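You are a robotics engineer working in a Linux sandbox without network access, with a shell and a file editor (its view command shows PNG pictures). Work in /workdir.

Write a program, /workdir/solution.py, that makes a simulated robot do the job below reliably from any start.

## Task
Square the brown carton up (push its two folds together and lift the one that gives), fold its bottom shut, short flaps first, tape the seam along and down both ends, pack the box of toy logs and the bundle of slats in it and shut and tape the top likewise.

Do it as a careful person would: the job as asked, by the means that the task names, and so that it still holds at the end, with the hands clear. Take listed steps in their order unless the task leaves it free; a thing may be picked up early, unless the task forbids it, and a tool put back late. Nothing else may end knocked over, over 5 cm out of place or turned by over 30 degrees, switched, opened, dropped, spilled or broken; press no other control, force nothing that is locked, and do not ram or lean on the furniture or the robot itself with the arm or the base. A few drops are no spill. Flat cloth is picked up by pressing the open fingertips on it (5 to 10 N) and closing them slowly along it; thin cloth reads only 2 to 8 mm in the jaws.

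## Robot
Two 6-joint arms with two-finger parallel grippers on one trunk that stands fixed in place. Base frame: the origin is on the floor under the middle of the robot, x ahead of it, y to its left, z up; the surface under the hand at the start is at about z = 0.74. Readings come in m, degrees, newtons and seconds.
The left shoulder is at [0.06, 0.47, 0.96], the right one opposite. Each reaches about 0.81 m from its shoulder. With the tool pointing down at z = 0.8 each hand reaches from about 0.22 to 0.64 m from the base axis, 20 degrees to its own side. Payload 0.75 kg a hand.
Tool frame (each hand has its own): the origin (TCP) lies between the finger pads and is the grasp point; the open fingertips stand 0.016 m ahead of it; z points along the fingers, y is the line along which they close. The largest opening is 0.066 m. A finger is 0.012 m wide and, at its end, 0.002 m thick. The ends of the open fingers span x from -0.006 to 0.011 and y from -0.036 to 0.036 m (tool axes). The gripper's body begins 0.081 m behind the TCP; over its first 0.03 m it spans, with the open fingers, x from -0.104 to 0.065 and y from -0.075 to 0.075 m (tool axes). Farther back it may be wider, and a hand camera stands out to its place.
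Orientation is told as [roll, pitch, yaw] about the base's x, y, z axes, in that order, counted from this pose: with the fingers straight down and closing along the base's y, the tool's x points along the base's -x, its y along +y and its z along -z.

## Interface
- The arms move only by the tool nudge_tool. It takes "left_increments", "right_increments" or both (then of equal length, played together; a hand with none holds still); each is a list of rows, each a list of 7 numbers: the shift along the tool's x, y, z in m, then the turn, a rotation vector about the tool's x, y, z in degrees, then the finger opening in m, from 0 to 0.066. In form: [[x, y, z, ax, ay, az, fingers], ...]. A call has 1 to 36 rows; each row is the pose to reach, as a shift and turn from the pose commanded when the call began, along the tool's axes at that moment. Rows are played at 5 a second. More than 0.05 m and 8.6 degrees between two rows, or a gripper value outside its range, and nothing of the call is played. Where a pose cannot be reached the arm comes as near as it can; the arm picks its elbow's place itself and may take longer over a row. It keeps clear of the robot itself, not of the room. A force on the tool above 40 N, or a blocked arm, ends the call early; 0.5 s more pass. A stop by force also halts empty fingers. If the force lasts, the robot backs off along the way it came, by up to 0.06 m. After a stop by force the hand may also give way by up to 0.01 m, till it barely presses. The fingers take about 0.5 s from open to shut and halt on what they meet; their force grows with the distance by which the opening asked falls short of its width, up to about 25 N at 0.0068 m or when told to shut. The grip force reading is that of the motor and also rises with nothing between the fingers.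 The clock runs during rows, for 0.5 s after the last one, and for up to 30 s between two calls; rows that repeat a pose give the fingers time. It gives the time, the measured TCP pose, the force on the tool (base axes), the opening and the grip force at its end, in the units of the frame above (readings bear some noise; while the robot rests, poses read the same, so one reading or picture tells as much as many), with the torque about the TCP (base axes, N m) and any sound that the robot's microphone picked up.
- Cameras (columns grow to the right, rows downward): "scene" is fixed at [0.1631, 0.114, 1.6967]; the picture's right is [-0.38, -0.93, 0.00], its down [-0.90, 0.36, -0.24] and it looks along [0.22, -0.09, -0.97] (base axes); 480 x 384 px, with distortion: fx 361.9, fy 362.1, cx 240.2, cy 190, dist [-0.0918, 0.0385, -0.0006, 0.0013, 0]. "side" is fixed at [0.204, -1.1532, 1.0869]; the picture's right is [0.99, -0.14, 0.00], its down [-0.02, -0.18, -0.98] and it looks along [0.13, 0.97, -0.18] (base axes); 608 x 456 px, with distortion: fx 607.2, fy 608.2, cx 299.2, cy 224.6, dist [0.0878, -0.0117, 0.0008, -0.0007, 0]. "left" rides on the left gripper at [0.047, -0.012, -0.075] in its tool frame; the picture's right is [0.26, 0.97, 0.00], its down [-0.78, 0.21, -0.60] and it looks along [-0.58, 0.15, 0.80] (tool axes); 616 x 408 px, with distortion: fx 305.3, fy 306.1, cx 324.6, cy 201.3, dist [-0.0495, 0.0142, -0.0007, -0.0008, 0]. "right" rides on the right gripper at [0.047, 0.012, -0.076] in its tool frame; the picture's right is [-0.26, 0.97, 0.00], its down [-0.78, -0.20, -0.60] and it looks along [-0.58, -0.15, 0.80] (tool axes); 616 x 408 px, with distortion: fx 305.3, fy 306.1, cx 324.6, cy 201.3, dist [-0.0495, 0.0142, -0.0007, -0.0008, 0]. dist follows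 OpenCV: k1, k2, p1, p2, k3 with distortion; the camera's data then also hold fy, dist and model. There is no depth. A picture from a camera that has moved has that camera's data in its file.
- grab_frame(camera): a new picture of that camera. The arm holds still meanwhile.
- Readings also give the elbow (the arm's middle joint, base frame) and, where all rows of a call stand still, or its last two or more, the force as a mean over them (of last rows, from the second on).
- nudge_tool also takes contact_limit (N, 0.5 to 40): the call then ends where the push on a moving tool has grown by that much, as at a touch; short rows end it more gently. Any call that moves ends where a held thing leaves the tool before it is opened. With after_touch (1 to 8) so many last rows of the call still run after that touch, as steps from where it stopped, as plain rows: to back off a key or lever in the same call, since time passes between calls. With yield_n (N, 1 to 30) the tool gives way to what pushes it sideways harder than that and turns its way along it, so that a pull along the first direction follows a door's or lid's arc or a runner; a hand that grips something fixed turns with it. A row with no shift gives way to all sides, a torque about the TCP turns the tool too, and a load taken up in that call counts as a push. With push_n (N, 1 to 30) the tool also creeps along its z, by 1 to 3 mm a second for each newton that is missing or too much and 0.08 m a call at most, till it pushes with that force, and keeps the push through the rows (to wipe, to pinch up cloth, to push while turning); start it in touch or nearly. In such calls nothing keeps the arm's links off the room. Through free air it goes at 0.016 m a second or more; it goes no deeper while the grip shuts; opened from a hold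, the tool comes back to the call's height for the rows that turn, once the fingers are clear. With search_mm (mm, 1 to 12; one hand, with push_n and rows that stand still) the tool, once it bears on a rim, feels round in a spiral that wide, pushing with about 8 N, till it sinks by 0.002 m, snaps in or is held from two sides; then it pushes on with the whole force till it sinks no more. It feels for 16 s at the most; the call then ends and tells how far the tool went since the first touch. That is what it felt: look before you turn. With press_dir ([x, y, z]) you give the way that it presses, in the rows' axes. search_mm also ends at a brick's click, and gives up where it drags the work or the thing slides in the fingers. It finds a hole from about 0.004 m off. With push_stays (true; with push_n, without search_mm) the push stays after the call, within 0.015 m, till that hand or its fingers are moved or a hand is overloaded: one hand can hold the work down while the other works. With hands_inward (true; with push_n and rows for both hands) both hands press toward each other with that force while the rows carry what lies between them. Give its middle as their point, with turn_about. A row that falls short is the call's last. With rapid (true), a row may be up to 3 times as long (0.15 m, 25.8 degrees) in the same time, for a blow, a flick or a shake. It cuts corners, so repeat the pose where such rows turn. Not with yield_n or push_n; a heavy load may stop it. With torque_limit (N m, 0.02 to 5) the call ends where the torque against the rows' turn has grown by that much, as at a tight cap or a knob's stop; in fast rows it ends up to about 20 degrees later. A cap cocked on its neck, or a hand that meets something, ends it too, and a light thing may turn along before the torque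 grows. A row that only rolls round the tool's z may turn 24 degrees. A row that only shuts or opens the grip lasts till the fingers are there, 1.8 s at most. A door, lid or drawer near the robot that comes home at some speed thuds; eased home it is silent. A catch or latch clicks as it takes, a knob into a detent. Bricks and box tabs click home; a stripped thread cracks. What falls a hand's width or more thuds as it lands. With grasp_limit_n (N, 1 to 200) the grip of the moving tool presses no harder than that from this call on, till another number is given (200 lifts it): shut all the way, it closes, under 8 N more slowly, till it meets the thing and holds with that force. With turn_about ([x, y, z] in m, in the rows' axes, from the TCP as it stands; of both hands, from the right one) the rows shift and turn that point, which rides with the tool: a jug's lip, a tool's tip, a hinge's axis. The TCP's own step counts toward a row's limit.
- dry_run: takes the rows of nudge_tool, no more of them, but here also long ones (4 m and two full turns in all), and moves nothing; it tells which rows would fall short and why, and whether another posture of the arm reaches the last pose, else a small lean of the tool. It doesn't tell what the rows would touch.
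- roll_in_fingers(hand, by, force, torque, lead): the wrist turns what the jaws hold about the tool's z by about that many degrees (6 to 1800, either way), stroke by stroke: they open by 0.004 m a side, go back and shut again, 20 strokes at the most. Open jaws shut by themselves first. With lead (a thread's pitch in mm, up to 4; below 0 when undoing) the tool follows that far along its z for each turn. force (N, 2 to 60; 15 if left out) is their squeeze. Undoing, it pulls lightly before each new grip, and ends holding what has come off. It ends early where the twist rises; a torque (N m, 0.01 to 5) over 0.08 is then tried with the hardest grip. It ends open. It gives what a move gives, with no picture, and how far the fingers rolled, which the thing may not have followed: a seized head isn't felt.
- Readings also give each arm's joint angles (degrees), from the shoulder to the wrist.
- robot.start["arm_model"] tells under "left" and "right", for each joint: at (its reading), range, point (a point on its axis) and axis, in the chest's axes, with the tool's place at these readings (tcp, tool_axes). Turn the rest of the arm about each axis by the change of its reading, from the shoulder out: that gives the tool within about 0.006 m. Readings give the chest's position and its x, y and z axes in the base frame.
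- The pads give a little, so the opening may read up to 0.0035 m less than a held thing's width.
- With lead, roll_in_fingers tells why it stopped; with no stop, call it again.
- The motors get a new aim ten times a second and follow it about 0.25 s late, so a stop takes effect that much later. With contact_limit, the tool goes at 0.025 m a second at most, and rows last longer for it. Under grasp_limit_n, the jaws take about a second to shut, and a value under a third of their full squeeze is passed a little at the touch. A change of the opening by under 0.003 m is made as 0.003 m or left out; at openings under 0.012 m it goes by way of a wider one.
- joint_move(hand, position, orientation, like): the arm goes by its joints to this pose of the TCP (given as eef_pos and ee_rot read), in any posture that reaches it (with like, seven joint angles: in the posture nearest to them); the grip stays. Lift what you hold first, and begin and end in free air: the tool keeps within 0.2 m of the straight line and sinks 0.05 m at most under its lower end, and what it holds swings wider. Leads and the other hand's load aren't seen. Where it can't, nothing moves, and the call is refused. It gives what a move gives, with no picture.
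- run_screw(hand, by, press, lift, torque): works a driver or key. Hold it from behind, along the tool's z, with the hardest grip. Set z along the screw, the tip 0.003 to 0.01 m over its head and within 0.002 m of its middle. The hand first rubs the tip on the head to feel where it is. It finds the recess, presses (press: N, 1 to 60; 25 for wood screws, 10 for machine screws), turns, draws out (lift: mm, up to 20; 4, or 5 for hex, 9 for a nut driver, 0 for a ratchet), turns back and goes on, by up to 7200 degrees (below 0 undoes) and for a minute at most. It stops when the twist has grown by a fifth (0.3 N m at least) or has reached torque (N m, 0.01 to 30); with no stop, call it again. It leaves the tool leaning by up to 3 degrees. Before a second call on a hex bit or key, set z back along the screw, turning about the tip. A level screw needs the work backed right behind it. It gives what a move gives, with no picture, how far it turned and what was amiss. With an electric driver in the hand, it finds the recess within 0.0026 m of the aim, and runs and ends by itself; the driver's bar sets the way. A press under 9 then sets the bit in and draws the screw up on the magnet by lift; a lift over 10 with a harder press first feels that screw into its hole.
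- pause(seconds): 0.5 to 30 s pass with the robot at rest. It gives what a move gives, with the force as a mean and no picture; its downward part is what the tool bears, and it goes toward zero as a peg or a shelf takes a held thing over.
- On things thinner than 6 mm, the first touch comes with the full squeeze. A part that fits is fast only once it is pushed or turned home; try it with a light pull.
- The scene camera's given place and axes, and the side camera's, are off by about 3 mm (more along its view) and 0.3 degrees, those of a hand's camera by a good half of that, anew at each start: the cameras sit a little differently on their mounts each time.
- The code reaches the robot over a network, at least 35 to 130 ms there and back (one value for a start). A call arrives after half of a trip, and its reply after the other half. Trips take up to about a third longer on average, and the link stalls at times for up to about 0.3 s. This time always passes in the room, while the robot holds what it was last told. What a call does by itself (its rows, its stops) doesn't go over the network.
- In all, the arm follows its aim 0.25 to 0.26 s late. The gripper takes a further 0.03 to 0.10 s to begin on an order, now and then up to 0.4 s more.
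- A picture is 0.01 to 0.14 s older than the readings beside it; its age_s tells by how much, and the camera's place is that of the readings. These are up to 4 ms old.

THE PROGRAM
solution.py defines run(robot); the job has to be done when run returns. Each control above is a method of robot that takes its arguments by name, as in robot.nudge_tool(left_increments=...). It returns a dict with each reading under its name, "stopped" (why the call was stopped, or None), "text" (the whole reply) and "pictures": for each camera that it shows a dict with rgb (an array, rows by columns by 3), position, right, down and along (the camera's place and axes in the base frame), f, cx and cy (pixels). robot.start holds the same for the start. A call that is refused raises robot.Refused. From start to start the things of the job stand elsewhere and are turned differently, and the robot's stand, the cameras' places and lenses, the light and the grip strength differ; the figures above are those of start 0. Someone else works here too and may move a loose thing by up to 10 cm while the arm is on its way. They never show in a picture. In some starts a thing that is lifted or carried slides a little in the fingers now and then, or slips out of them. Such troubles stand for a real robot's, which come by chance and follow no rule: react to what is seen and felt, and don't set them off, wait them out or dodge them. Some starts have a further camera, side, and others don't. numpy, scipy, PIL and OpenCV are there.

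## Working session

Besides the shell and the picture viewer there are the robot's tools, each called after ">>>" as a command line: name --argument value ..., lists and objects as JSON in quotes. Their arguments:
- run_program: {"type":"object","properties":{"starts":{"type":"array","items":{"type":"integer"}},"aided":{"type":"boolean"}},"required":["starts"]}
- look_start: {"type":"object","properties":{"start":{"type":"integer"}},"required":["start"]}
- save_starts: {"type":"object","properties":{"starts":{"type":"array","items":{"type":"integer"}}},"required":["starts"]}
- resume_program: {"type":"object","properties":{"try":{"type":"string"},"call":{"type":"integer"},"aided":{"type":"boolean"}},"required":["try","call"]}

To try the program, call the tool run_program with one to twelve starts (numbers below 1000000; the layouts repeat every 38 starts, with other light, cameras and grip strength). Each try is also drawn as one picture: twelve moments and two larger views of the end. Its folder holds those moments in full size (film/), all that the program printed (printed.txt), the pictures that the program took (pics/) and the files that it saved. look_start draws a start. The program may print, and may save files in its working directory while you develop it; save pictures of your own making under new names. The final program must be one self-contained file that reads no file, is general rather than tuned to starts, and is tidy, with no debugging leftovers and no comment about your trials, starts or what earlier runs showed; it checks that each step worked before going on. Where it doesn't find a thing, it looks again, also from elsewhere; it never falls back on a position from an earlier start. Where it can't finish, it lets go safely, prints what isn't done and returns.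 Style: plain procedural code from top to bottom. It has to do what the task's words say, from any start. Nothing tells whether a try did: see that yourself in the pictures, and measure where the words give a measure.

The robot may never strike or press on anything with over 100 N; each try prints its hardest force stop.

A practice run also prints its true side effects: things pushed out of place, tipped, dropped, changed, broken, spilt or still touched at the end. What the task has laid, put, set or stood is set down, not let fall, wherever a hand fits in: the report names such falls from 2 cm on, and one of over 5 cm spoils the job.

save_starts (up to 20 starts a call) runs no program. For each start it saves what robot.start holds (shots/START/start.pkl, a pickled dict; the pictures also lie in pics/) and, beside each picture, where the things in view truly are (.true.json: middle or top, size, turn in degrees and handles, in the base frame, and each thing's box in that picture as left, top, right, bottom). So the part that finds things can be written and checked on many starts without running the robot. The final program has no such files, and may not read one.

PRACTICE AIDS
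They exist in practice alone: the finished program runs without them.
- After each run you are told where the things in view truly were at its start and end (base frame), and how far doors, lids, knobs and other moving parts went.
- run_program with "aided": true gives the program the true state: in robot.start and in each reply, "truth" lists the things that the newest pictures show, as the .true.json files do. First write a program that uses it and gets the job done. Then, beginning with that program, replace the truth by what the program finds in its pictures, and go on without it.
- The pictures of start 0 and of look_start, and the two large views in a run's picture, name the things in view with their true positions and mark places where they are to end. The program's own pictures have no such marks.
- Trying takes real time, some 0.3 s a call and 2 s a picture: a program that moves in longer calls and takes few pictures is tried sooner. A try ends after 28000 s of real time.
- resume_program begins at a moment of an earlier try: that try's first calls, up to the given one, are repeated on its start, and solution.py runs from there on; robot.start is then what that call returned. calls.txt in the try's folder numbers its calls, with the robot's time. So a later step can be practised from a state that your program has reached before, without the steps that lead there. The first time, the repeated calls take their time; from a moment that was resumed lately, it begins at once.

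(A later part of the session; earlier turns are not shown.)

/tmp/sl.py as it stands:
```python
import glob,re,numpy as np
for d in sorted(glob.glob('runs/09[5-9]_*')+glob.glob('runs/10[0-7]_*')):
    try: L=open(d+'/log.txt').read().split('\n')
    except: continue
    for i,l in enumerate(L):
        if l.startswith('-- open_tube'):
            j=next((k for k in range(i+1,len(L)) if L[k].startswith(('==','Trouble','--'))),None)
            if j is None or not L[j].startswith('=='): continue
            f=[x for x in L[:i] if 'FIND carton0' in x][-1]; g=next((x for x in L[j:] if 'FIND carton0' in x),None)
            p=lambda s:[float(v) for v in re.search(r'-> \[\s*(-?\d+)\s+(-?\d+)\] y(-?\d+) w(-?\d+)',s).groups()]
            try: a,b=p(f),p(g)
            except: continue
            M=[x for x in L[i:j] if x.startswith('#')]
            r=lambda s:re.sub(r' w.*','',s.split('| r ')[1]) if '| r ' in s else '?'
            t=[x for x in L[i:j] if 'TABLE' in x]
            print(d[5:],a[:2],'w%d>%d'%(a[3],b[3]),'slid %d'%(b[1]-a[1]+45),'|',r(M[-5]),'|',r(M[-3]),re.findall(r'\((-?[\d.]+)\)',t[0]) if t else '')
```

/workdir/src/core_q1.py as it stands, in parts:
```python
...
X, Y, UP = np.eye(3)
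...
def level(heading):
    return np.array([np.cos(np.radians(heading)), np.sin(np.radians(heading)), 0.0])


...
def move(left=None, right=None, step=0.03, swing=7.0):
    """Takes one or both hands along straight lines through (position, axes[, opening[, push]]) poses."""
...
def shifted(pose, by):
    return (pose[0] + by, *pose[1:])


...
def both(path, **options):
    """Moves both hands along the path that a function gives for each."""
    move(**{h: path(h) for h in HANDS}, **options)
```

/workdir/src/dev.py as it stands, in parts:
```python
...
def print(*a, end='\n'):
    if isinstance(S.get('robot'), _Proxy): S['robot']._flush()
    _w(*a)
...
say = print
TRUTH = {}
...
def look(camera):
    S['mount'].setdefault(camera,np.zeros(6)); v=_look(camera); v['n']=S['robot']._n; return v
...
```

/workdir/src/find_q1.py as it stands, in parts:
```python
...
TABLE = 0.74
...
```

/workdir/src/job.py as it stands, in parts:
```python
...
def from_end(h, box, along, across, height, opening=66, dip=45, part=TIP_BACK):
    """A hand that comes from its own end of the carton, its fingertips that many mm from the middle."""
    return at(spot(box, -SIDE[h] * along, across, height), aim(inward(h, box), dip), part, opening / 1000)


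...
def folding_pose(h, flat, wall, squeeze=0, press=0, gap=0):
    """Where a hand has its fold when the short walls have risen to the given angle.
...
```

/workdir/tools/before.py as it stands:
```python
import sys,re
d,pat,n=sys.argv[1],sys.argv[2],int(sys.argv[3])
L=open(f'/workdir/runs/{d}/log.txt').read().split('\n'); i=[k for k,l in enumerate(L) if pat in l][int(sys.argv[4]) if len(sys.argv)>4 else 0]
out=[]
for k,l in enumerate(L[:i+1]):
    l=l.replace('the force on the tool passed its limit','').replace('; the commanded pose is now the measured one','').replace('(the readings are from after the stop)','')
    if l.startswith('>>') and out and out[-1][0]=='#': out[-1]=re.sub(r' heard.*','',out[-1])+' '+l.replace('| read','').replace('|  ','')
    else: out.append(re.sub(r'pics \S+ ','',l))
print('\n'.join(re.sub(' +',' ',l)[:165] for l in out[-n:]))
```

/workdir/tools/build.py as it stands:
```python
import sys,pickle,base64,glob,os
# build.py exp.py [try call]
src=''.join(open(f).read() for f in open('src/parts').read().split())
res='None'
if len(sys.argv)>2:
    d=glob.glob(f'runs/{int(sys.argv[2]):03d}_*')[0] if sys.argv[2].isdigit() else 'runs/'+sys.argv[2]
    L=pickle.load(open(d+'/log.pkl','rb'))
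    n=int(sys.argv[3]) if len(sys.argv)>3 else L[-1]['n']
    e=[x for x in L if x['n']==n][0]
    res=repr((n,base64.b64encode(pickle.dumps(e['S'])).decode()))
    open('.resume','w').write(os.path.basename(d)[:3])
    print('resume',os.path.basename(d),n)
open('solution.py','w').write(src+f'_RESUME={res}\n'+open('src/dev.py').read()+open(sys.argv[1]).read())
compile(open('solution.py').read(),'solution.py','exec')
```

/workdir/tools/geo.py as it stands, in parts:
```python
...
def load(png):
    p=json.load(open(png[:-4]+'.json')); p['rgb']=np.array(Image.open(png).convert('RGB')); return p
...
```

>>> run_program --starts '[69,40,36,18,5,39,17,34]' --aided true

```text
start 69: the program ran to its end; ended at 149 s after 83 calls; force stops 0; side effects: none; picture: runs/110_start69/film.png
truly, at the start (base frame, m): brown carton middle [0.437, -0.06, 0.742], turned -90.0 degrees; box of toy logs middle [0.367, 0.13, 0.761], turned 0.0 degrees; brown carton inside top [0.397, -0.06, 0.813], turned -90.0 degrees; bundle of slats middle [0.522, 0.156, 0.755], turned 6.0 degrees; brown carton back bottom flap middle [0.356, -0.2, 0.751], turned to 0.0 degrees (shut 90.0, open 0.0); brown carton back wall middle [0.437, -0.2, 0.751], turned to 178.0 degrees (shut 90.0, open 0.0); brown carton right bottom flap middle [0.36, -0.235, 0.744], turned to -0.0 degrees (shut 90.0, open 0.0); brown carton front bottom flap middle [0.356, -0.06, 0.742], turned to 0.0 degrees (shut 90.0, open 0.0); brown carton left bottom flap middle [0.36, -0.025, 0.748], turned to 0.0 degrees (shut 90.0, open 0.0); brown carton back top flap middle [0.518, -0.2, 0.751], turned to 0.0 degrees (shut 90.0, open 0.0); brown carton left wall middle [0.437, -0.025, 0.748],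 turned to 2.0 degrees (shut 90.0, open 0.0); brown carton front top flap middle [0.518, -0.06, 0.742], turned to 0.0 degrees (shut 90.0, open 0.0); brown carton left top flap middle [0.514, -0.025, 0.748], turned to 0.0 degrees (shut 90.0, open 0.0); red tape gun middle [0.456, -0.415, 0.769], turned 0.0 degrees; carton leaflet middle [0.741, -0.13, 0.873], turned -90.0 degrees
truly, at the end (base frame, m): brown carton middle [0.31, -0.2, 0.856], turned -45.0 degrees; box of toy logs middle [0.367, 0.13, 0.761], turned 0.0 degrees; brown carton inside top [0.36, -0.149, 0.896], turned -45.0 degrees; bundle of slats middle [0.522, 0.156, 0.755], turned 6.0 degrees; brown carton right bottom flap middle [0.44, -0.228, 0.934], turned to 0.0 degrees (shut 90.0, open 0.0); brown carton front bottom flap middle [0.31, -0.2, 0.938], turned to 0.3 degrees (shut 90.0, open 0.0); brown carton right wall middle [0.441, -0.228, 0.856], turned to 85.2 degrees (shut 90.0, open 0.0); brown carton back bottom flap middle [0.419, -0.106, 0.938], turned to 0.1 degrees (shut 90.0, open 0.0); red tape gun middle [0.456, -0.415, 0.769], turned 0.0 degrees; brown carton right top flap middle [0.44, -0.228, 0.779], turned to -0.0 degrees (shut 90.0, open 0.0); brown carton back wall middle [0.419, -0.106, 0.856], turned to 94.8 degrees (shut 90.0, open 0.0); brown carton left bottom flap middle [0.289, -0.078, 0.934], turned to 0.0 degrees (shut 90.0, open 0.0); brown carton front top flap middle [0.31, -0.2, 0.775], turned to 0.2 degrees (shut 90.0, open 0.0)
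truly, parts that move: brown carton back bottom flap turns from 90 (shut) to 0 (open) degrees: 0 at the start, 0 to 0.1 on the way, 0.1 at the end; brown carton back wall turns from 90 (shut) to 0 (open) degrees: 178 at the start, 45 to 178 on the way, 94.8 at the end; brown carton right bottom flap turns from 90 (shut) to 0 (open) degrees: -0 at the start, -0 to -0 on the way, 0 at the end; brown carton front bottom flap turns from 90 (shut) to 0 (open) degrees: 0 at the start, 0 to 0.4 on the way, 0.3 at the end; brown carton left bottom flap turns from 90 (shut) to 0 (open) degrees: 0 at the start, 0 to 0 on the way, 0 at the end; brown carton back top flap turns from 90 (shut) to 0 (open) degrees: 0 at the start, 0 to 0.8 on the way, 0.8 at the end; brown carton left wall turns from 90 (shut) to 0 (open) degrees: 2 at the start, 2 to 135.1 on the way, 85.2 at the end; brown carton front top flap turns from 90 (shut) to 0 (open) degrees: 0 at the start, 0 to 0.2 on the way, 0.2 at the end

start 40: the program ran to its end; ended at 151 s after 86 calls; force stops 0; side effects: none; picture: runs/110_start40/film.png
truly, at the start (base frame, m): brown carton middle [0.437, -0.01, 0.742], turned -90.0 degrees; box of toy logs middle [0.446, 0.238, 0.761], turned 2.0 degrees; brown carton inside top [0.397, -0.01, 0.813], turned -90.0 degrees; bundle of slats middle [0.542, 0.18, 0.755], turned 0.0 degrees; brown carton back bottom flap middle [0.356, -0.15, 0.751], turned to 0.0 degrees (shut 90.0, open 0.0); brown carton right bottom flap middle [0.36, -0.185, 0.744], turned to -0.0 degrees (shut 90.0, open 0.0); brown carton back wall middle [0.437, -0.15, 0.751], turned to 178.0 degrees (shut 90.0, open 0.0); brown carton front bottom flap middle [0.356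, -0.01, 0.742], turned to 0.0 degrees (shut 90.0, open 0.0); brown carton right wall middle [0.437, -0.185, 0.744], turned to 2.0 degrees (shut 90.0, open 0.0); brown carton left bottom flap middle [0.36, 0.025, 0.748], turned to 0.0 degrees (shut 90.0, open 0.0); brown carton left wall middle [0.437, 0.025, 0.748], turned to 2.0 degrees (shut 90.0, open 0.0); brown carton back top flap middle [0.518, -0.15, 0.751], turned to 0.0 degrees (shut 90.0, open 0.0); brown carton right top flap middle [0.514, -0.185, 0.744], turned to -0.0 degrees (shut 90.0, open 0.0); brown carton front top flap middle [0.518, -0.01, 0.742], turned to 0.0 degrees (shut 90.0, open 0.0); brown carton left top flap middle [0.514, 0.025, 0.748], turned to 0.0 degrees (shut 90.0, open 0.0); red tape gun middle [0.456, -0.365, 0.769], turned 0.0 degrees
truly, at the end (base frame, m): brown carton middle [0.313, -0.196, 0.856], turned -43.0 degrees; box of toy logs middle [0.446, 0.238, 0.761], turned 2.0 degrees; brown carton inside top [0.361, -0.144, 0.896], turned -43.0 degrees; bundle of slats middle [0.542, 0.18, 0.755], turned 0.0 degrees; brown carton right bottom flap middle [0.446, -0.223, 0.934], turned to -0.0 degrees (shut 90.0, open 0.0); brown carton front bottom flap middle [0.313, -0.196, 0.938], turned to 0.3 degrees (shut 90.0, open 0.0); brown carton right wall middle [0.446, -0.223, 0.856], turned to 82.2 degrees (shut 90.0, open 0.0); brown carton back bottom flap middle [0.423, -0.104, 0.938], turned to 0.1 degrees (shut 90.0, open 0.0); red tape gun middle [0.456, -0.365, 0.769], turned 0.0 degrees; brown carton right top flap middle [0.446, -0.223, 0.779], turned to -0.0 degrees (shut 90.0, open 0.0); brown carton back wall middle [0.423, -0.104, 0.856], turned to 97.8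 degrees (shut 90.0, open 0.0); brown carton left bottom flap middle [0.29, -0.078, 0.934], turned to 0.0 degrees (shut 90.0, open 0.0); brown carton front top flap middle [0.313, -0.196, 0.775], turned to 1.0 degrees (shut 90.0, open 0.0)
truly, parts that move: brown carton back bottom flap turns from 90 (shut) to 0 (open) degrees: 0 at the start, 0 to 0.1 on the way, 0.1 at the end; brown carton right bottom flap turns from 90 (shut) to 0 (open) degrees: -0 at the start, -0 to -0 on the way, -0 at the end; brown carton back wall turns from 90 (shut) to 0 (open) degrees: 178 at the start, 45 to 178 on the way, 97.8 at the end; brown carton front bottom flap turns from 90 (shut) to 0 (open) degrees: 0 at the start, 0 to 0.4 on the way, 0.3 at the end; brown carton right wall turns from 90 (shut) to 0 (open) degrees: 2 at the start, 2 to 135 on the way, 82.2 at the end; brown carton left bottom flap turns from 90 (shut) to 0 (open) degrees: 0 at the start, 0 to 0 on the way, 0 at the end; brown carton left wall turns from 90 (shut) to 0 (open) degrees: 2 at the start, 2 to 135 on the way, 82.2 at the end; brown carton back top flap turns from 90 (shut) to 0 (open) degrees: 0 at the start, 0 to 0.6 on the way, 0.6 at the end

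start 36: the program ran to its end; ended at 150 s after 82 calls; force stops 0; side effects: none; picture: runs/110_start36/film.png
truly, at the start (base frame, m): brown carton middle [0.437, 0.04, 0.742], turned -90.0 degrees; box of toy logs middle [0.388, 0.241, 0.761], turned -43.0 degrees; brown carton inside top [0.397, 0.04, 0.813], turned -90.0 degrees; bundle of slats middle [0.554, 0.267, 0.755], turned -27.0 degrees; brown carton left wall middle [0.437, 0.075, 0.748], turned to 2.0 degrees (shut 90.0, open 0.0); brown carton left bottom flap middle [0.36, 0.075, 0.748], turned to 0.0 degrees (shut 90.0, open 0.0); brown carton left top flap middle [0.514, 0.075, 0.748], turned to 0.0 degrees (shut 90.0, open 0.0); brown carton front bottom flap middle [0.356, 0.04, 0.742], turned to 0.0 degrees (shut 90.0, open 0.0); brown carton back bottom flap middle [0.356, -0.1, 0.751], turned to 0.0 degrees (shut 90.0, open 0.0); brown carton front top flap middle [0.518, 0.04, 0.742], turned to 0.0 degrees (shut 90.0, open 0.0); brown carton right bottom flap middle [0.36, -0.135, 0.744], turned to -0.0 degrees (shut 90.0, open 0.0); brown carton back wall middle [0.437, -0.1, 0.751], turned to 178.0 degrees (shut 90.0, open 0.0); brown carton right wall middle [0.437, -0.135, 0.744], turned to 2.0 degrees (shut 90.0, open 0.0); brown carton back top flap middle [0.518, -0.1, 0.751], turned to 0.0 degrees (shut 90.0, open 0.0); brown carton right top flap middle [0.514, -0.135, 0.744], turned to -0.0 degrees (shut 90.0, open 0.0)
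truly, at the end (base frame, m): brown carton middle [0.306, -0.173, 0.856], turned -45.0 degrees; box of toy logs middle [0.388, 0.241, 0.761], turned -43.0 degrees; brown carton inside top [0.357, -0.122, 0.896], turned -45.0 degrees; bundle of slats middle [0.554, 0.267, 0.755], turned -27.0 degrees; brown carton right bottom flap middle [0.437, -0.202, 0.934], turned to -0.0 degrees (shut 90.0, open 0.0); brown carton front bottom flap middle [0.307, -0.172, 0.938], turned to 0.4 degrees (shut 90.0, open 0.0); brown carton right wall middle [0.437, -0.202, 0.856], turned to 84.9 degrees (shut 90.0, open 0.0); brown carton back bottom flap middle [0.416, -0.08, 0.938], turned to 0.0 degrees (shut 90.0, open 0.0); red tape gun middle [0.456, -0.315, 0.769], turned 0.0 degrees; brown carton left bottom flap middle [0.286, -0.051, 0.934], turned to 0.0 degrees (shut 90.0, open 0.0); brown carton right top flap middle [0.437, -0.202, 0.779], turned to -0.0 degrees (shut 90.0, open 0.0); brown carton back wall middle [0.416, -0.08, 0.856], turned to 95.1 degrees (shut 90.0, open 0.0)
truly, parts that move: brown carton left wall turns from 90 (shut) to 0 (open) degrees: 2 at the start, 2 to 135.1 on the way, 84.9 at the end; brown carton left bottom flap turns from 90 (shut) to 0 (open) degrees: 0 at the start, 0 to 0 on the way, 0 at the end; brown carton left top flap turns from 90 (shut) to 0 (open) degrees: 0 at the start, 0 to 0 on the way, 0 at the end; brown carton front bottom flap turns from 90 (shut) to 0 (open) degrees: 0 at the start, 0 to 0.5 on the way, 0.4 at the end; brown carton back bottom flap turns from 90 (shut) to 0 (open) degrees: 0 at the start, 0 to 0 on the way, 0 at the end; brown carton front top flap turns from 90 (shut) to 0 (open) degrees: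 0 at the start, 0 to 1.2 on the way, 1.2 at the end; brown carton right bottom flap turns from 90 (shut) to 0 (open) degrees: -0 at the start, -0 to -0 on the way, -0 at the end; brown carton back wall turns from 90 (shut) to 0 (open) degrees: 178 at the start, 45 to 178 on the way, 95.1 at the end

start 18: the program ran to its end; ended at 152 s after 90 calls; force stops 0; side effects: none; picture: runs/110_start18/film.png
truly, at the start (base frame, m): brown carton middle [0.428, -0.045, 0.742], turned -117.0 degrees; box of toy logs middle [0.351, 0.155, 0.761], turned -19.0 degrees; brown carton inside top [0.392, -0.027, 0.813], turned -117.0 degrees; bundle of slats middle [0.51, 0.15, 0.755], turned -150.0 degrees; brown carton left bottom flap middle [0.374, 0.021, 0.748], turned to 0.0 degrees (shut 90.0, open 0.0); brown carton front bottom flap middle [0.355, -0.008, 0.742], turned to 0.0 degrees (shut 90.0, open 0.0); brown carton back bottom flap middle [0.292, -0.133, 0.751], turned to 0.0 degrees (shut 90.0, open 0.0); brown carton right bottom flap middle [0.28, -0.167, 0.744], turned to -0.0 degrees (shut 90.0, open 0.0); brown carton left wall middle [0.444, -0.014, 0.748], turned to 2.0 degrees (shut 90.0, open 0.0); brown carton back wall middle [0.365, -0.17, 0.751], turned to 178.0 degrees (shut 90.0, open 0.0); brown carton back top flap middle [0.438, -0.206, 0.751], turned to 0.0 degrees (shut 90.0, open 0.0); brown carton left top flap middle [0.513, -0.048, 0.748], turned to 0.0 degrees (shut 90.0, open 0.0); brown carton front top flap middle [0.5, -0.081, 0.742], turned to 0.0 degrees (shut 90.0, open 0.0)
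truly, at the end (base frame, m): brown carton middle [0.309, -0.196, 0.856], turned -44.0 degrees; box of toy logs middle [0.351, 0.155, 0.761], turned -19.0 degrees; brown carton inside top [0.359, -0.144, 0.896], turned -44.0 degrees; bundle of slats middle [0.51, 0.15, 0.755], turned -150.0 degrees; brown carton right bottom flap middle [0.441, -0.222, 0.934], turned to 0.0 degrees (shut 90.0, open 0.0); brown carton front bottom flap middle [0.31, -0.195, 0.938], turned to 0.3 degrees (shut 90.0, open 0.0); brown carton right wall middle [0.441, -0.222, 0.856], turned to 84.5 degrees (shut 90.0, open 0.0); brown carton back bottom flap middle [0.418, -0.101, 0.938], turned to 0.1 degrees (shut 90.0, open 0.0); red tape gun middle [0.426, -0.445, 0.769], turned -7.0 degrees; brown carton right top flap middle [0.441, -0.222, 0.779], turned to 0.0 degrees (shut 90.0, open 0.0); brown carton back wall middle [0.418, -0.101, 0.856], turned to 95.5 degrees (shut 90.0, open 0.0); brown carton left bottom flap middle [0.287, -0.074, 0.934], turned to 0.0 degrees (shut 90.0, open 0.0); brown carton front top flap middle [0.31, -0.195, 0.775], turned to 0.1 degrees (shut 90.0, open 0.0)
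truly, parts that move: brown carton left bottom flap turns from 90 (shut) to 0 (open) degrees: 0 at the start, 0 to 0 on the way, 0 at the end; brown carton front bottom flap turns from 90 (shut) to 0 (open) degrees: 0 at the start, 0 to 0.3 on the way, 0.3 at the end; brown carton back bottom flap turns from 90 (shut) to 0 (open) degrees: 0 at the start, 0 to 0.1 on the way, 0.1 at the end; brown carton right bottom flap turns from 90 (shut) to 0 (open) degrees: -0 at the start, -0 to -0 on the way, 0 at the end; brown carton left wall turns from 90 (shut) to 0 (open) degrees: 2 at the start, 2 to 135.1 on the way, 84.5 at the end; brown carton back wall turns from 90 (shut) to 0 (open) degrees: 178 at the start, 45 to 178 on the way, 95.5 at the end; brown carton back top flap turns from 90 (shut) to 0 (open) degrees: 0 at the start, 0 to 0.9 on the way, 0.9 at the end; brown carton left top flap turns from 90 (shut) to 0 (open) degrees: 0 at the start, 0 to 0 on the way, 0 at the end

start 5: the program ran to its end; ended at 179 s after 103 calls; force stops 0; side effects: none; picture: runs/110_start5/film.png
truly, at the start (base frame, m): brown carton middle [0.414, -0.074, 0.742], turned -90.0 degrees; box of toy logs middle [0.32, 0.132, 0.761], turned 108.0 degrees; brown carton inside top [0.375, -0.074, 0.813], turned -90.0 degrees; bundle of slats middle [0.465, 0.156, 0.755], turned -12.0 degrees; brown carton back bottom flap middle [0.334, -0.214, 0.751], turned to 0.0 degrees (shut 90.0, open 0.0); brown carton front bottom flap middle [0.333, -0.074, 0.742], turned to 0.0 degrees (shut 90.0, open 0.0); brown carton right bottom flap middle [0.338, -0.249, 0.744], turned to -0.0 degrees (shut 90.0, open 0.0); brown carton back wall middle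 [0.416, -0.213, 0.751], turned to 178.0 degrees (shut 90.0, open 0.0); brown carton left bottom flap middle [0.337, -0.039, 0.748], turned to 0.0 degrees (shut 90.0, open 0.0); brown carton right wall middle [0.416, -0.249, 0.744], turned to 2.0 degrees (shut 90.0, open 0.0); brown carton left wall middle [0.414, -0.038, 0.748], turned to 2.0 degrees (shut 90.0, open 0.0); brown carton back top flap middle [0.497, -0.213, 0.751], turned to 0.0 degrees (shut 90.0, open 0.0); brown carton right top flap middle [0.493, -0.248, 0.744], turned to -0.0 degrees (shut 90.0, open 0.0); brown carton front top flap middle [0.496, -0.073, 0.742], turned to 0.0 degrees (shut 90.0, open 0.0); brown carton left top flap middle [0.491, -0.038, 0.748], turned to 0.0 degrees (shut 90.0, open 0.0); red tape gun middle [0.442, -0.448, 0.769], turned 11.0 degrees
truly, at the end (base frame, m): brown carton middle [0.312, -0.2, 0.856], turned -45.0 degrees; box of toy logs middle [0.32, 0.132, 0.761], turned 108.0 degrees; brown carton inside top [0.362, -0.149, 0.896], turned -45.0 degrees; bundle of slats middle [0.465, 0.156, 0.755], turned -12.0 degrees; brown carton right bottom flap middle [0.442, -0.229, 0.934], turned to 0.0 degrees (shut 90.0, open 0.0); brown carton front bottom flap middle [0.312, -0.2, 0.938], turned to 0.3 degrees (shut 90.0, open 0.0); brown carton right wall middle [0.442, -0.228, 0.856], turned to 85.4 degrees (shut 90.0, open 0.0); brown carton back bottom flap middle [0.42, -0.106, 0.938], turned to 0.0 degrees (shut 90.0, open 0.0); red tape gun middle [0.442, -0.448, 0.769], turned 11.0 degrees; brown carton right top flap middle [0.442, -0.229, 0.779], turned to -0.0 degrees (shut 90.0, open 0.0); brown carton back wall middle [0.42, -0.106, 0.856],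 turned to 94.6 degrees (shut 90.0, open 0.0); brown carton left bottom flap middle [0.291, -0.077, 0.934], turned to 0.0 degrees (shut 90.0, open 0.0); brown carton front top flap middle [0.312, -0.2, 0.775], turned to 0.1 degrees (shut 90.0, open 0.0)
truly, parts that move: brown carton back bottom flap turns from 90 (shut) to 0 (open) degrees: 0 at the start, 0 to 0 on the way, 0 at the end; brown carton front bottom flap turns from 90 (shut) to 0 (open) degrees: 0 at the start, 0 to 0.4 on the way, 0.3 at the end; brown carton right bottom flap turns from 90 (shut) to 0 (open) degrees: -0 at the start, -0 to -0 on the way, 0 at the end; brown carton back wall turns from 90 (shut) to 0 (open) degrees: 178 at the start, 45 to 178 on the way, 94.6 at the end; brown carton left bottom flap turns from 90 (shut) to 0 (open) degrees: 0 at the start, 0 to 0 on the way, 0 at the end; brown carton right wall turns from 90 (shut) to 0 (open) degrees: 2 at the start, 2 to 135 on the way, 85.4 at the end; brown carton left wall turns from 90 (shut) to 0 (open) degrees: 2 at the start, 2 to 135 on the way, 85.4 at the end; brown carton back top flap turns from 90 (shut) to 0 (open) degrees: 0 at the start, 0 to 0.7 on the way, 0.7 at the end

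start 39: the program ran to its end; ended at 151 s after 82 calls; force stops 0; side effects: none; picture: runs/110_start39/film.png
truly, at the start (base frame, m): brown carton middle [0.351, -0.058, 0.742], turned -84.0 degrees; box of toy logs middle [0.373, 0.138, 0.761], turned -25.0 degrees; brown carton inside top [0.311, -0.062, 0.813], turned -84.0 degrees; bundle of slats middle [0.55, 0.122, 0.755], turned -3.0 degrees; brown carton back wall middle [0.366, -0.197, 0.751], turned to 178.0 degrees (shut 90.0, open 0.0); brown carton back bottom flap middle [0.285, -0.206, 0.751], turned to 0.0 degrees (shut 90.0, open 0.0); brown carton left wall middle [0.347, -0.023, 0.748], turned to 2.0 degrees (shut 90.0, open 0.0); brown carton front bottom flap middle [0.27, -0.067, 0.742], turned to 0.0 degrees (shut 90.0, open 0.0); brown carton left bottom flap middle [0.27, -0.032, 0.748], turned to 0.0 degrees (shut 90.0, open 0.0); brown carton right wall middle [0.37, -0.232, 0.744], turned to 2.0 degrees (shut 90.0, open 0.0); brown carton back top flap middle [0.447, -0.188, 0.751], turned to 0.0 degrees (shut 90.0, open 0.0); brown carton front top flap middle [0.431, -0.049, 0.742], turned to 0.0 degrees (shut 90.0, open 0.0); brown carton right bottom flap middle [0.293, -0.241, 0.744], turned to -0.0 degrees (shut 90.0, open 0.0); brown carton left top flap middle [0.424, -0.015, 0.748], turned to 0.0 degrees (shut 90.0, open 0.0); brown carton right top flap middle [0.447, -0.224, 0.744], turned to -0.0 degrees (shut 90.0, open 0.0); carton leaflet middle [0.702, -0.135, 0.873], turned -85.0 degrees
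truly, at the end (base frame, m): brown carton middle [0.314, -0.192, 0.856], turned -43.0 degrees; box of toy logs middle [0.373, 0.138, 0.761], turned -25.0 degrees; brown carton inside top [0.363, -0.14, 0.896], turned -43.0 degrees; bundle of slats middle [0.55, 0.122, 0.755], turned -3.0 degrees; brown carton right bottom flap middle [0.445, -0.218, 0.934], turned to 0.0 degrees (shut 90.0, open 0.0); brown carton front bottom flap middle [0.314, -0.192, 0.938], turned to 0.2 degrees (shut 90.0, open 0.0); brown carton right wall middle [0.446, -0.218, 0.856], turned to 84.2 degrees (shut 90.0, open 0.0); brown carton back bottom flap middle [0.422, -0.097, 0.938], turned to 0.0 degrees (shut 90.0, open 0.0); red tape gun middle [0.507, -0.455, 0.769], turned 5.0 degrees; brown carton right top flap middle [0.446, -0.218, 0.779], turned to 0.0 degrees (shut 90.0, open 0.0); brown carton back wall middle [0.422, -0.097, 0.856], turned to 95.8 degrees (shut 90.0, open 0.0); brown carton left bottom flap middle [0.29, -0.072, 0.934], turned to 0.0 degrees (shut 90.0, open 0.0); brown carton front top flap middle [0.314, -0.192, 0.775], turned to 0.3 degrees (shut 90.0, open 0.0)
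truly, parts that move: brown carton back wall turns from 90 (shut) to 0 (open) degrees: 178 at the start, 45 to 178 on the way, 95.8 at the end; brown carton back bottom flap turns from 90 (shut) to 0 (open) degrees: 0 at the start, 0 to 0 on the way, 0 at the end; brown carton left wall turns from 90 (shut) to 0 (open) degrees: 2 at the start, 2 to 135 on the way, 84.2 at the end; brown carton front bottom flap turns from 90 (shut) to 0 (open) degrees: 0 at the start, 0 to 0.2 on the way, 0.2 at the end; brown carton left bottom flap turns from 90 (shut) to 0 (open) degrees: 0 at the start, 0 to 0 on the way, 0 at the end; brown carton right wall turns from 90 (shut) to 0 (open) degrees: 2 at the start, 2 to 135 on the way, 84.2 at the end; brown carton back top flap turns from 90 (shut) to 0 (open) degrees: 0 at the start, 0 to 1.9 on the way, 1.9 at the end; brown carton front top flap turns from 90 (shut) to 0 (open) degrees: 0 at the start, 0 to 0.4 on the way, 0.3 at the end

start 17: the program ran to its end; ended at 156 s after 83 calls; force stops 0; side effects: none; picture: runs/110_start17/film.png
truly, at the start (base frame, m): brown carton middle [0.366, -0.071, 0.742], turned -60.0 degrees; box of toy logs middle [0.345, 0.134, 0.761], turned 147.0 degrees; brown carton inside top [0.331, -0.091, 0.813], turned -60.0 degrees; bundle of slats middle [0.504, 0.153, 0.755], turned 151.0 degrees; brown carton front bottom flap middle [0.295, -0.111, 0.742], turned to 0.0 degrees (shut 90.0, open 0.0); brown carton left bottom flap middle [0.281, -0.079, 0.748], turned to 0.0 degrees (shut 90.0, open 0.0); brown carton left top flap middle [0.415, -0.002, 0.748], turned to 0.0 degrees (shut 90.0, open 0.0); brown carton back bottom flap middle [0.365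, -0.233, 0.751], turned to 0.0 degrees (shut 90.0, open 0.0); brown carton left wall middle [0.348, -0.04, 0.748], turned to 2.0 degrees (shut 90.0, open 0.0); brown carton back wall middle [0.435, -0.192, 0.751], turned to 178.0 degrees (shut 90.0, open 0.0); brown carton right bottom flap middle [0.386, -0.261, 0.744], turned to -0.0 degrees (shut 90.0, open 0.0); brown carton front top flap middle [0.436, -0.03, 0.742], turned to 0.0 degrees (shut 90.0, open 0.0); brown carton right wall middle [0.453, -0.223, 0.744], turned to 2.0 degrees (shut 90.0, open 0.0); brown carton back top flap middle [0.506, -0.151, 0.751], turned to 0.0 degrees (shut 90.0, open 0.0); brown carton right top flap middle [0.52, -0.184, 0.744], turned to -0.0 degrees (shut 90.0, open 0.0); red tape gun middle [0.463, -0.435, 0.769], turned 10.0 degrees
truly, at the end (base frame, m): brown carton middle [0.309, -0.197, 0.856], turned -44.0 degrees; box of toy logs middle [0.345, 0.134, 0.761], turned 147.0 degrees; brown carton inside top [0.358, -0.145, 0.896], turned -44.0 degrees; bundle of slats middle [0.504, 0.153, 0.755], turned 151.0 degrees; brown carton right bottom flap middle [0.44, -0.225, 0.934], turned to -0.0 degrees (shut 90.0, open 0.0); brown carton front bottom flap middle [0.309, -0.197, 0.938], turned to 0.2 degrees (shut 90.0, open 0.0); brown carton right wall middle [0.44, -0.225, 0.856], turned to 84.5 degrees (shut 90.0, open 0.0); brown carton back bottom flap middle [0.417, -0.103, 0.938], turned to 0.0 degrees (shut 90.0, open 0.0); red tape gun middle [0.463, -0.435, 0.769], turned 10.0 degrees; brown carton right top flap middle [0.44, -0.225, 0.779], turned to -0.0 degrees (shut 90.0, open 0.0); brown carton back wall middle [0.417, -0.103, 0.856], turned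 to 95.5 degrees (shut 90.0, open 0.0); brown carton left bottom flap middle [0.286, -0.076, 0.934], turned to 0.0 degrees (shut 90.0, open 0.0); brown carton front top flap middle [0.309, -0.197, 0.775], turned to 0.4 degrees (shut 90.0, open 0.0)
truly, parts that move: brown carton front bottom flap turns from 90 (shut) to 0 (open) degrees: 0 at the start, 0 to 0.2 on the way, 0.2 at the end; brown carton left bottom flap turns from 90 (shut) to 0 (open) degrees: 0 at the start, 0 to 0 on the way, 0 at the end; brown carton left top flap turns from 90 (shut) to 0 (open) degrees: 0 at the start, 0 to 0 on the way, 0 at the end; brown carton back bottom flap turns from 90 (shut) to 0 (open) degrees: 0 at the start, 0 to 0 on the way, 0 at the end; brown carton left wall turns from 90 (shut) to 0 (open) degrees: 2 at the start, 2 to 135.1 on the way, 84.5 at the end; brown carton back wall turns from 90 (shut) to 0 (open) degrees: 178 at the start, 45 to 178 on the way, 95.5 at the end; brown carton right bottom flap turns from 90 (shut) to 0 (open) degrees: -0 at the start, -0 to -0 on the way, -0 at the end; brown carton front top flap turns from 90 (shut) to 0 (open) degrees: 0 at the start, 0 to 0.4 on the way, 0.4 at the end

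start 34: the program ran to its end; ended at 125 s after 69 calls; force stops 0; side effects: none; picture: runs/110_start34/film.png
truly, at the start (base frame, m): brown carton middle [0.448, -0.068, 0.742], turned -91.0 degrees; box of toy logs middle [0.335, 0.148, 0.761], turned 7.0 degrees; brown carton inside top [0.409, -0.067, 0.813], turned -91.0 degrees; bundle of slats middle [0.499, 0.132, 0.755], turned 35.0 degrees; brown carton left bottom flap middle [0.372, -0.031, 0.748], turned to 0.0 degrees (shut 90.0, open 0.0); brown carton left wall middle [0.449, -0.033, 0.748], turned to 2.0 degrees (shut 90.0, open 0.0); brown carton front bottom flap middle [0.367, -0.066, 0.742], turned to 0.0 degrees (shut 90.0, open 0.0); brown carton left top flap middle [0.526, -0.034, 0.748], turned to 0.0 degrees (shut 90.0, open 0.0); brown carton front top flap middle [0.53, -0.07, 0.742], turned to 0.0 degrees (shut 90.0, open 0.0); brown carton back bottom flap middle [0.364, -0.206, 0.751], turned to 0.0 degrees (shut 90.0, open 0.0); brown carton right bottom flap middle [0.368, -0.241, 0.744], turned to -0.0 degrees (shut 90.0, open 0.0); brown carton back wall middle [0.446, -0.208, 0.751], turned to 178.0 degrees (shut 90.0, open 0.0); brown carton right wall middle [0.445, -0.243, 0.744], turned to 2.0 degrees (shut 90.0, open 0.0); brown carton back top flap middle [0.527, -0.209, 0.751], turned to 0.0 degrees (shut 90.0, open 0.0); brown carton right top flap middle [0.522, -0.244, 0.744], turned to -0.0 degrees (shut 90.0, open 0.0)
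truly, at the end (base frame, m): brown carton middle [0.307, -0.195, 0.856], turned -44.0 degrees; box of toy logs middle [0.335, 0.148, 0.761], turned 7.0 degrees; brown carton inside top [0.357, -0.143, 0.896], turned -44.0 degrees; bundle of slats middle [0.499, 0.132, 0.755], turned 35.0 degrees; brown carton right bottom flap middle [0.439, -0.223, 0.934], turned to -0.0 degrees (shut 90.0, open 0.0); brown carton front bottom flap middle [0.308, -0.195, 0.938], turned to 0.2 degrees (shut 90.0, open 0.0); brown carton right wall middle [0.439, -0.223, 0.856], turned to 83.8 degrees (shut 90.0, open 0.0); brown carton back bottom flap middle [0.417, -0.102, 0.938], turned to 0.1 degrees (shut 90.0, open 0.0); red tape gun middle [0.453, -0.457, 0.769], turned -3.0 degrees; brown carton right top flap middle [0.439, -0.223, 0.779], turned to -0.0 degrees (shut 90.0, open 0.0); brown carton back wall middle [0.418, -0.102, 0.856], turned to 96.2 degrees (shut 90.0, open 0.0); brown carton left bottom flap middle [0.286, -0.074, 0.934], turned to 0.0 degrees (shut 90.0, open 0.0); brown carton front top flap middle [0.308, -0.195, 0.775], turned to 0.3 degrees (shut 90.0, open 0.0)
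truly, parts that move: brown carton left bottom flap turns from 90 (shut) to 0 (open) degrees: 0 at the start, 0 to 0 on the way, 0 at the end; brown carton left wall turns from 90 (shut) to 0 (open) degrees: 2 at the start, 2 to 135 on the way, 83.8 at the end; brown carton front bottom flap turns from 90 (shut) to 0 (open) degrees: 0 at the start, 0 to 0.2 on the way, 0.2 at the end; brown carton left top flap turns from 90 (shut) to 0 (open) degrees: 0 at the start, 0 to 0 on the way, 0 at the end; brown carton front top flap turns from 90 (shut) to 0 (open) degrees: 0 at the start, 0 to 0.3 on the way, 0.3 at the end; brown carton back bottom flap turns from 90 (shut) to 0 (open) degrees: 0 at the start, 0 to 0.1 on the way, 0.1 at the end; brown carton right bottom flap turns from 90 (shut) to 0 (open) degrees: -0 at the start, -0 to -0 on the way, -0 at the end; brown carton back wall turns from 90 (shut) to 0 (open) degrees: 178 at the start, 45 to 178 on the way, 96.2 at the end
```

```bash
cd /workdir && sed -i "s#glob.glob('runs/09\[5-9\]_\*')+glob.glob('runs/10\[0-7\]_\*')#glob.glob('runs/11*')#" /tmp/sl.py && python3 /tmp/sl.py | sed 's/  */ /g'; grep -H "Trouble\|push_back" runs/110_*/log.txt | cut -c1-140
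```

```text
110_start17 [433.0, -69.0] w0>83 slid 3 | [410 -228 897] e[0 -1 3] a0.5 F[-8 -8 23] | [431 -131 860] e[6 -11 9] a0.6 F[-11 -14 20] ['-0.4', '-1.2']
110_start18 [436.0, -51.0] w-1>82 slid 7 | [395 -206 899] e[1 -1 3] a0.3 F[-7 -9 21] | [428 -109 862] e[6 -8 11] a0.7 F[-12 -14 22] ['2.1', '0.4']
110_start34 [456.0, -71.0] w1>82 slid 20 | [455 -233 900] e[1 -3 3] a0.3 F[-9 -8 24] | [463 -137 853] e[8 -14 2] a1.1 F[-9 -12 17] ['2.6', '2.6']
110_start36 [388.0, 0.0] w0>82 slid 4 | [387 -161 895] e[1 -1 3] a0.7 F[-5 -9 24] | [396 -62 858] e[9 -10 7] a0.7 F[-7 -14 20] ['-2.8', '-1.8']
110_start39 [370.0, -90.0] w3>82 slid 22 | [386 -250 898] e[2 -1 3] a0.5 F[-6 -8 24] | [382 -152 851] e[7 -11 0] a0.7 F[-6 -12 18] ['4.4', '0.6']
110_start40 [447.0, -14.0] w1>83 slid 39 | [422 -173 897] e[-1 -2 2] a0.3 F[-8 -11 24] | [442 -77 844] e[3 -12 -7] a1.8 F[-11 -12 10] ['-0.2', '-0.9']
110_start5 [431.0, -69.0] w2>82 slid 27 | [404 -226 897] e[0 0 4] a0.4 F[-8 -8 24] | [426 -130 849] e[4 -10 -2] a1.2 F[-8 -11 13] ['1.4', '0.2']
110_start69 [443.0, -76.0] w1>82 slid 6 | [417 -234 895] e[0 0 2] a0.6 F[-11 -8 23] | [441 -139 858] e[6 -11 7] a0.8 F[-12 -14 20] ['1.3', '-1.6']
runs/110_start5/log.txt:Trouble: a fingertip has slid off its fold
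```

```bash
cd /workdir && ls runs/108_start69/pics && python3 - <<'E'
from PIL import Image
import glob
r=Image.open(sorted(glob.glob('runs/108_start69/pics/*right.png'))[-1]).convert('RGB'); s=Image.open(sorted(glob.glob('runs/108_start69/pics/*side.png'))[-1]).convert('RGB')
o=Image.new('RGB',(1500,620)); o.paste(r.resize((924,612),Image.LANCZOS),(0,0)); o.paste(s.crop((230,150,470,400)).resize((576,600),Image.LANCZOS),(924,0)); o.save('v/a.png')
E
```

```text
126_right.json
126_right.png
127_scene.json
127_scene.png
128_side.json
128_side.png
```

View /workdir/v/a.png

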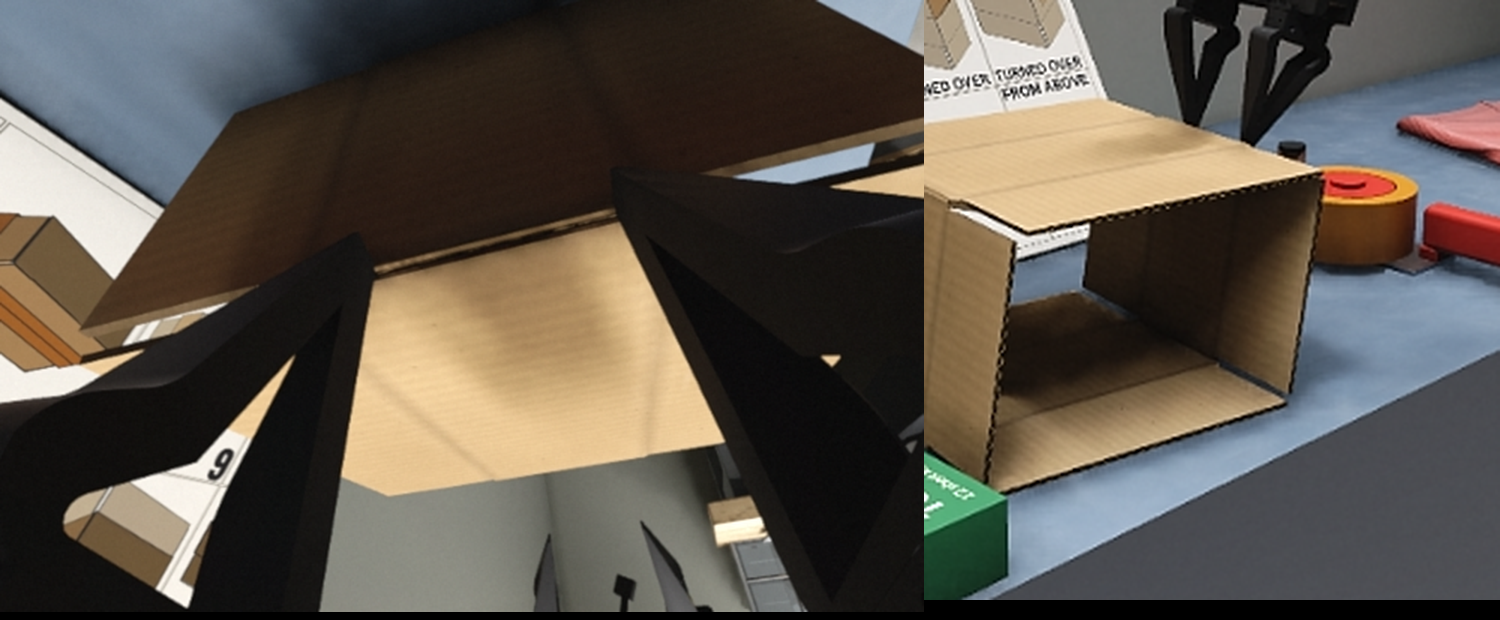

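```bash
cd /workdir && for s in 40 17; do python3 tools/before.py 110_start$s "-- carry" 200 0 | grep -A16 TABLE | grep "^#" | head -6; done; python3 - <<'E'
import pickle
L=pickle.load(open('/workdir/runs/110_start40/log.pkl','rb'))
print([e['n'] for e in L if e['name']=='nudge_tool'][-32:])
E
grep -n "FIND carton0" runs/110_start40/log.txt | cut -c1-150
```

```text
#56 t80 | l [463 102 757] e[-1 0 0] a0.1 F[-9 7 4] w54.1 | r [406 -266 761] e[-2 0 -1] a0.4 F[-7 -4 3] w54.1
#57 t82 | l [465 97 757] e[1 1 0] a0.4 F[6 6 -4] w54.1 | r [410 -261 762] e[0 -1 -1] a0.2 F[4 -6 -4] w54.1
#58 t84 | l [465 98 758] e[1 1 0] a0.4 F[9 5 -6] w54.1 | r [411 -254 806] e[1 1 2] a0.2 F[8 -7 -3] w54.1
#59 t91 | l [465 71 781] e[7 12 -5] a1.4 F[12 1 -4] w54.1 | r [422 -173 897] e[-1 -2 2] a0.3 F[-8 -11 24] w54.1
#60 t94 | l [470 135 926] e[0 0 -1] a0.2 F[9 -5 -3] w63.9
#61 t99 | r [442 -77 844] e[3 -12 -7] a1.8 F[-11 -12 10] w54.1
#53 t84 | l [449 48 757] e[0 1 0] a0.1 F[-9 9 2] w53.9 | r [395 -322 762] e[-1 0 0] a0.2 F[-7 -2 2] w56.0
#54 t86 | l [450 42 757] e[1 2 0] a0.3 F[5 6 -5] w53.9 | r [397 -317 761] e[1 -1 -1] a0.3 F[3 -7 -2] w56.0
#55 t88 | l [450 43 756] e[1 1 -1] a0.5 F[14 0 -7] w53.9 | r [398 -310 806] e[0 1 2] a0.3 F[7 -8 -2] w56.0
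#56 t95 | l [447 10 781] e[4 6 -5] a0.8 F[13 -4 -6] w53.9 | r [410 -228 897] e[0 -1 3] a0.5 F[-8 -8 23] w56.0
#57 t98 | l [454 79 927] e[0 -1 0] a0.3 F[11 -7 -3] w64.1
#58 t103 | r [431 -131 860] e[6 -11 9] a0.6 F[-11 -14 20] w56.3
[37, 38, 39, 43, 44, 48, 49, 50, 51, 52, 53, 54, 55, 56, 57, 58, 59, 60, 61, 62, 63, 64, 65, 70, 71, 75, 76, 77, 78, 79, 81, 83]
20:  FIND carton0 pics 27-29 [95/0/0 96/0/0 97/0/0] 0.3s -> [433 -12] y90 w1 f[] err[-4 -2] -0.2 ||
35:  FIND carton0 pics 40-42 [95/0/0 96/0/0 97/0/0] 0.3s -> [447 -14] y81 w1 f[] err[-4 -2] 0.3 ||
64:  FIND carton0 pics 66-68 [96/0/0 94/1/7 92/2/0] 0.3s -> [452 -20] y81 w83 f[] err[-3 -3] 0.2 || bb=0 lb=0 rb=-0 lw=81 | C[454 -28 813] y81
```

```bash
cd /workdir && cat > exp/s2.py <<'E'
def experiment(robot):
    flat=(np.array([0.447,-0.014,TABLE]),81.0); rise=dict(left=-0.0002,right=-0.0024)
    def rep(tag):
        look('scene'); t=TRUTH['brown carton']; c=np.array(t['centre'])
        w=TRUTH['brown carton back wall']
        say('   >>',tag,'wall %.1f'%(180-w['now']),'foot %.0f'%(-1000*(c-flat[0])@level(flat[1])),'z %.1f'%(1000*(c[2]-TABLE)),'tilt',t['tilt'])
    def fold(*states):
        both(lambda h: [shifted(folding_pose(h, flat, *state), UP * rise[h]) for state in states], step=0.005)
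    for st in ((20, 15), (30, 10), (45, 5, 4), (60, 3, 8), (75, 2, 13), (82,2,16), (90, 2, 18)):
        fold(st); rep(st)
    move(left=from_end("left", flat, 145, 0, 170, 66, 45), step=0.02); rep('left gone')
    for wall, press in ((95,18),(100, 18), (105,18),(110, 17), (120, 13), (130, 12), (138, 11)):
        move(right=folding_pose("right", flat, wall, 0, press),step=0.005); rep((wall,press))
E
python3 tools/build.py exp/s2.py 110_start40 58
```

```text
resume 110_start40 58
```

>>> resume_program --try "110_start40" --call 58 --aided true

```text
start 40: the program ran to its end; ended at 109 s after 30 calls; force stops 0; side effects: order carton right is still touched; picture: runs/111_start40/film.png
truly, at the start (base frame, m): brown carton middle [0.437, -0.01, 0.742], turned -90.0 degrees; box of toy logs middle [0.446, 0.238, 0.761], turned 2.0 degrees; brown carton inside top [0.397, -0.01, 0.813], turned -90.0 degrees; bundle of slats middle [0.542, 0.18, 0.755], turned 0.0 degrees; brown carton back bottom flap middle [0.356, -0.15, 0.751], turned to 0.0 degrees (shut 90.0, open 0.0); brown carton right bottom flap middle [0.36, -0.185, 0.744], turned to -0.0 degrees (shut 90.0, open 0.0); brown carton back wall middle [0.437, -0.15, 0.751], turned to 178.0 degrees (shut 90.0, open 0.0); brown carton front bottom flap middle [0.356, -0.01, 0.742], turned to 0.0 degrees (shut 90.0, open 0.0); brown carton right wall middle [0.437, -0.185, 0.744], turned to 2.0 degrees (shut 90.0, open 0.0); brown carton left bottom flap middle [0.36, 0.025, 0.748], turned to 0.0 degrees (shut 90.0, open 0.0); brown carton left wall middle [0.437, 0.025, 0.748], turned to 2.0 degrees (shut 90.0, open 0.0); brown carton back top flap middle [0.518, -0.15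, 0.751], turned to 0.0 degrees (shut 90.0, open 0.0); brown carton right top flap middle [0.514, -0.185, 0.744], turned to -0.0 degrees (shut 90.0, open 0.0); brown carton front top flap middle [0.518, -0.01, 0.742], turned to 0.0 degrees (shut 90.0, open 0.0); brown carton left top flap middle [0.514, 0.025, 0.748], turned to 0.0 degrees (shut 90.0, open 0.0); red tape gun middle [0.456, -0.365, 0.769], turned 0.0 degrees
truly, at the end (base frame, m): brown carton middle [0.456, -0.061, 0.742], turned -97.0 degrees; box of toy logs middle [0.446, 0.238, 0.761], turned 2.0 degrees; brown carton inside top [0.417, -0.056, 0.813], turned -97.0 degrees; bundle of slats middle [0.542, 0.18, 0.755], turned 0.0 degrees; brown carton right wall middle [0.449, -0.117, 0.794], turned to 135.1 degrees (shut 90.0, open 0.0); brown carton right bottom flap middle [0.372, -0.108, 0.794], turned to -0.0 degrees (shut 90.0, open 0.0); brown carton back wall middle [0.468, 0.038, 0.844], turned to 45.0 degrees (shut 90.0, open 0.0); brown carton right top flap middle [0.526, -0.126, 0.794], turned to -0.0 degrees (shut 90.0, open 0.0); brown carton back bottom flap middle [0.387, 0.048, 0.844], turned to 0.1 degrees (shut 90.0, open 0.0); brown carton front bottom flap middle [0.375, -0.051, 0.742], turned to 0.5 degrees (shut 90.0, open 0.0); brown carton back top flap middle [0.549, 0.028, 0.844], turned to 0.1 degrees (shut 90.0, open 0.0); brown carton left wall middle [0.475, 0.094, 0.792], turned to 135.1 degrees (shut 90.0, open 0.0); brown carton front top flap middle [0.537, -0.071, 0.742], turned to 0.0 degrees (shut 90.0, open 0.0); brown carton left bottom flap middle [0.398, 0.103, 0.792], turned to 0.0 degrees (shut 90.0, open 0.0); brown carton left top flap middle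 [0.552, 0.085, 0.792], turned to 0.0 degrees (shut 90.0, open 0.0); carton leaflet middle [0.741, -0.08, 0.873], turned -90.0 degrees
truly, parts that move: brown carton back bottom flap turns from 90 (shut) to 0 (open) degrees: 0 at the start, 0 to 0.1 on the way, 0.1 at the end; brown carton right bottom flap turns from 90 (shut) to 0 (open) degrees: -0 at the start, -0 to -0 on the way, -0 at the end; brown carton back wall turns from 90 (shut) to 0 (open) degrees: 178 at the start, 45 to 178 on the way, 45 at the end; brown carton front bottom flap turns from 90 (shut) to 0 (open) degrees: 0 at the start, 0 to 0.7 on the way, 0.5 at the end; brown carton right wall turns from 90 (shut) to 0 (open) degrees: 2 at the start, 2 to 135.1 on the way, 135.1 at the end; brown carton left bottom flap turns from 90 (shut) to 0 (open) degrees: 0 at the start, 0 to 0 on the way, 0 at the end; brown carton left wall turns from 90 (shut) to 0 (open) degrees: 2 at the start, 2 to 135.1 on the way, 135.1 at the end; brown carton back top flap turns from 90 (shut) to 0 (open) degrees: 0 at the start, 0 to 0.1 on the way, 0.1 at the end
```

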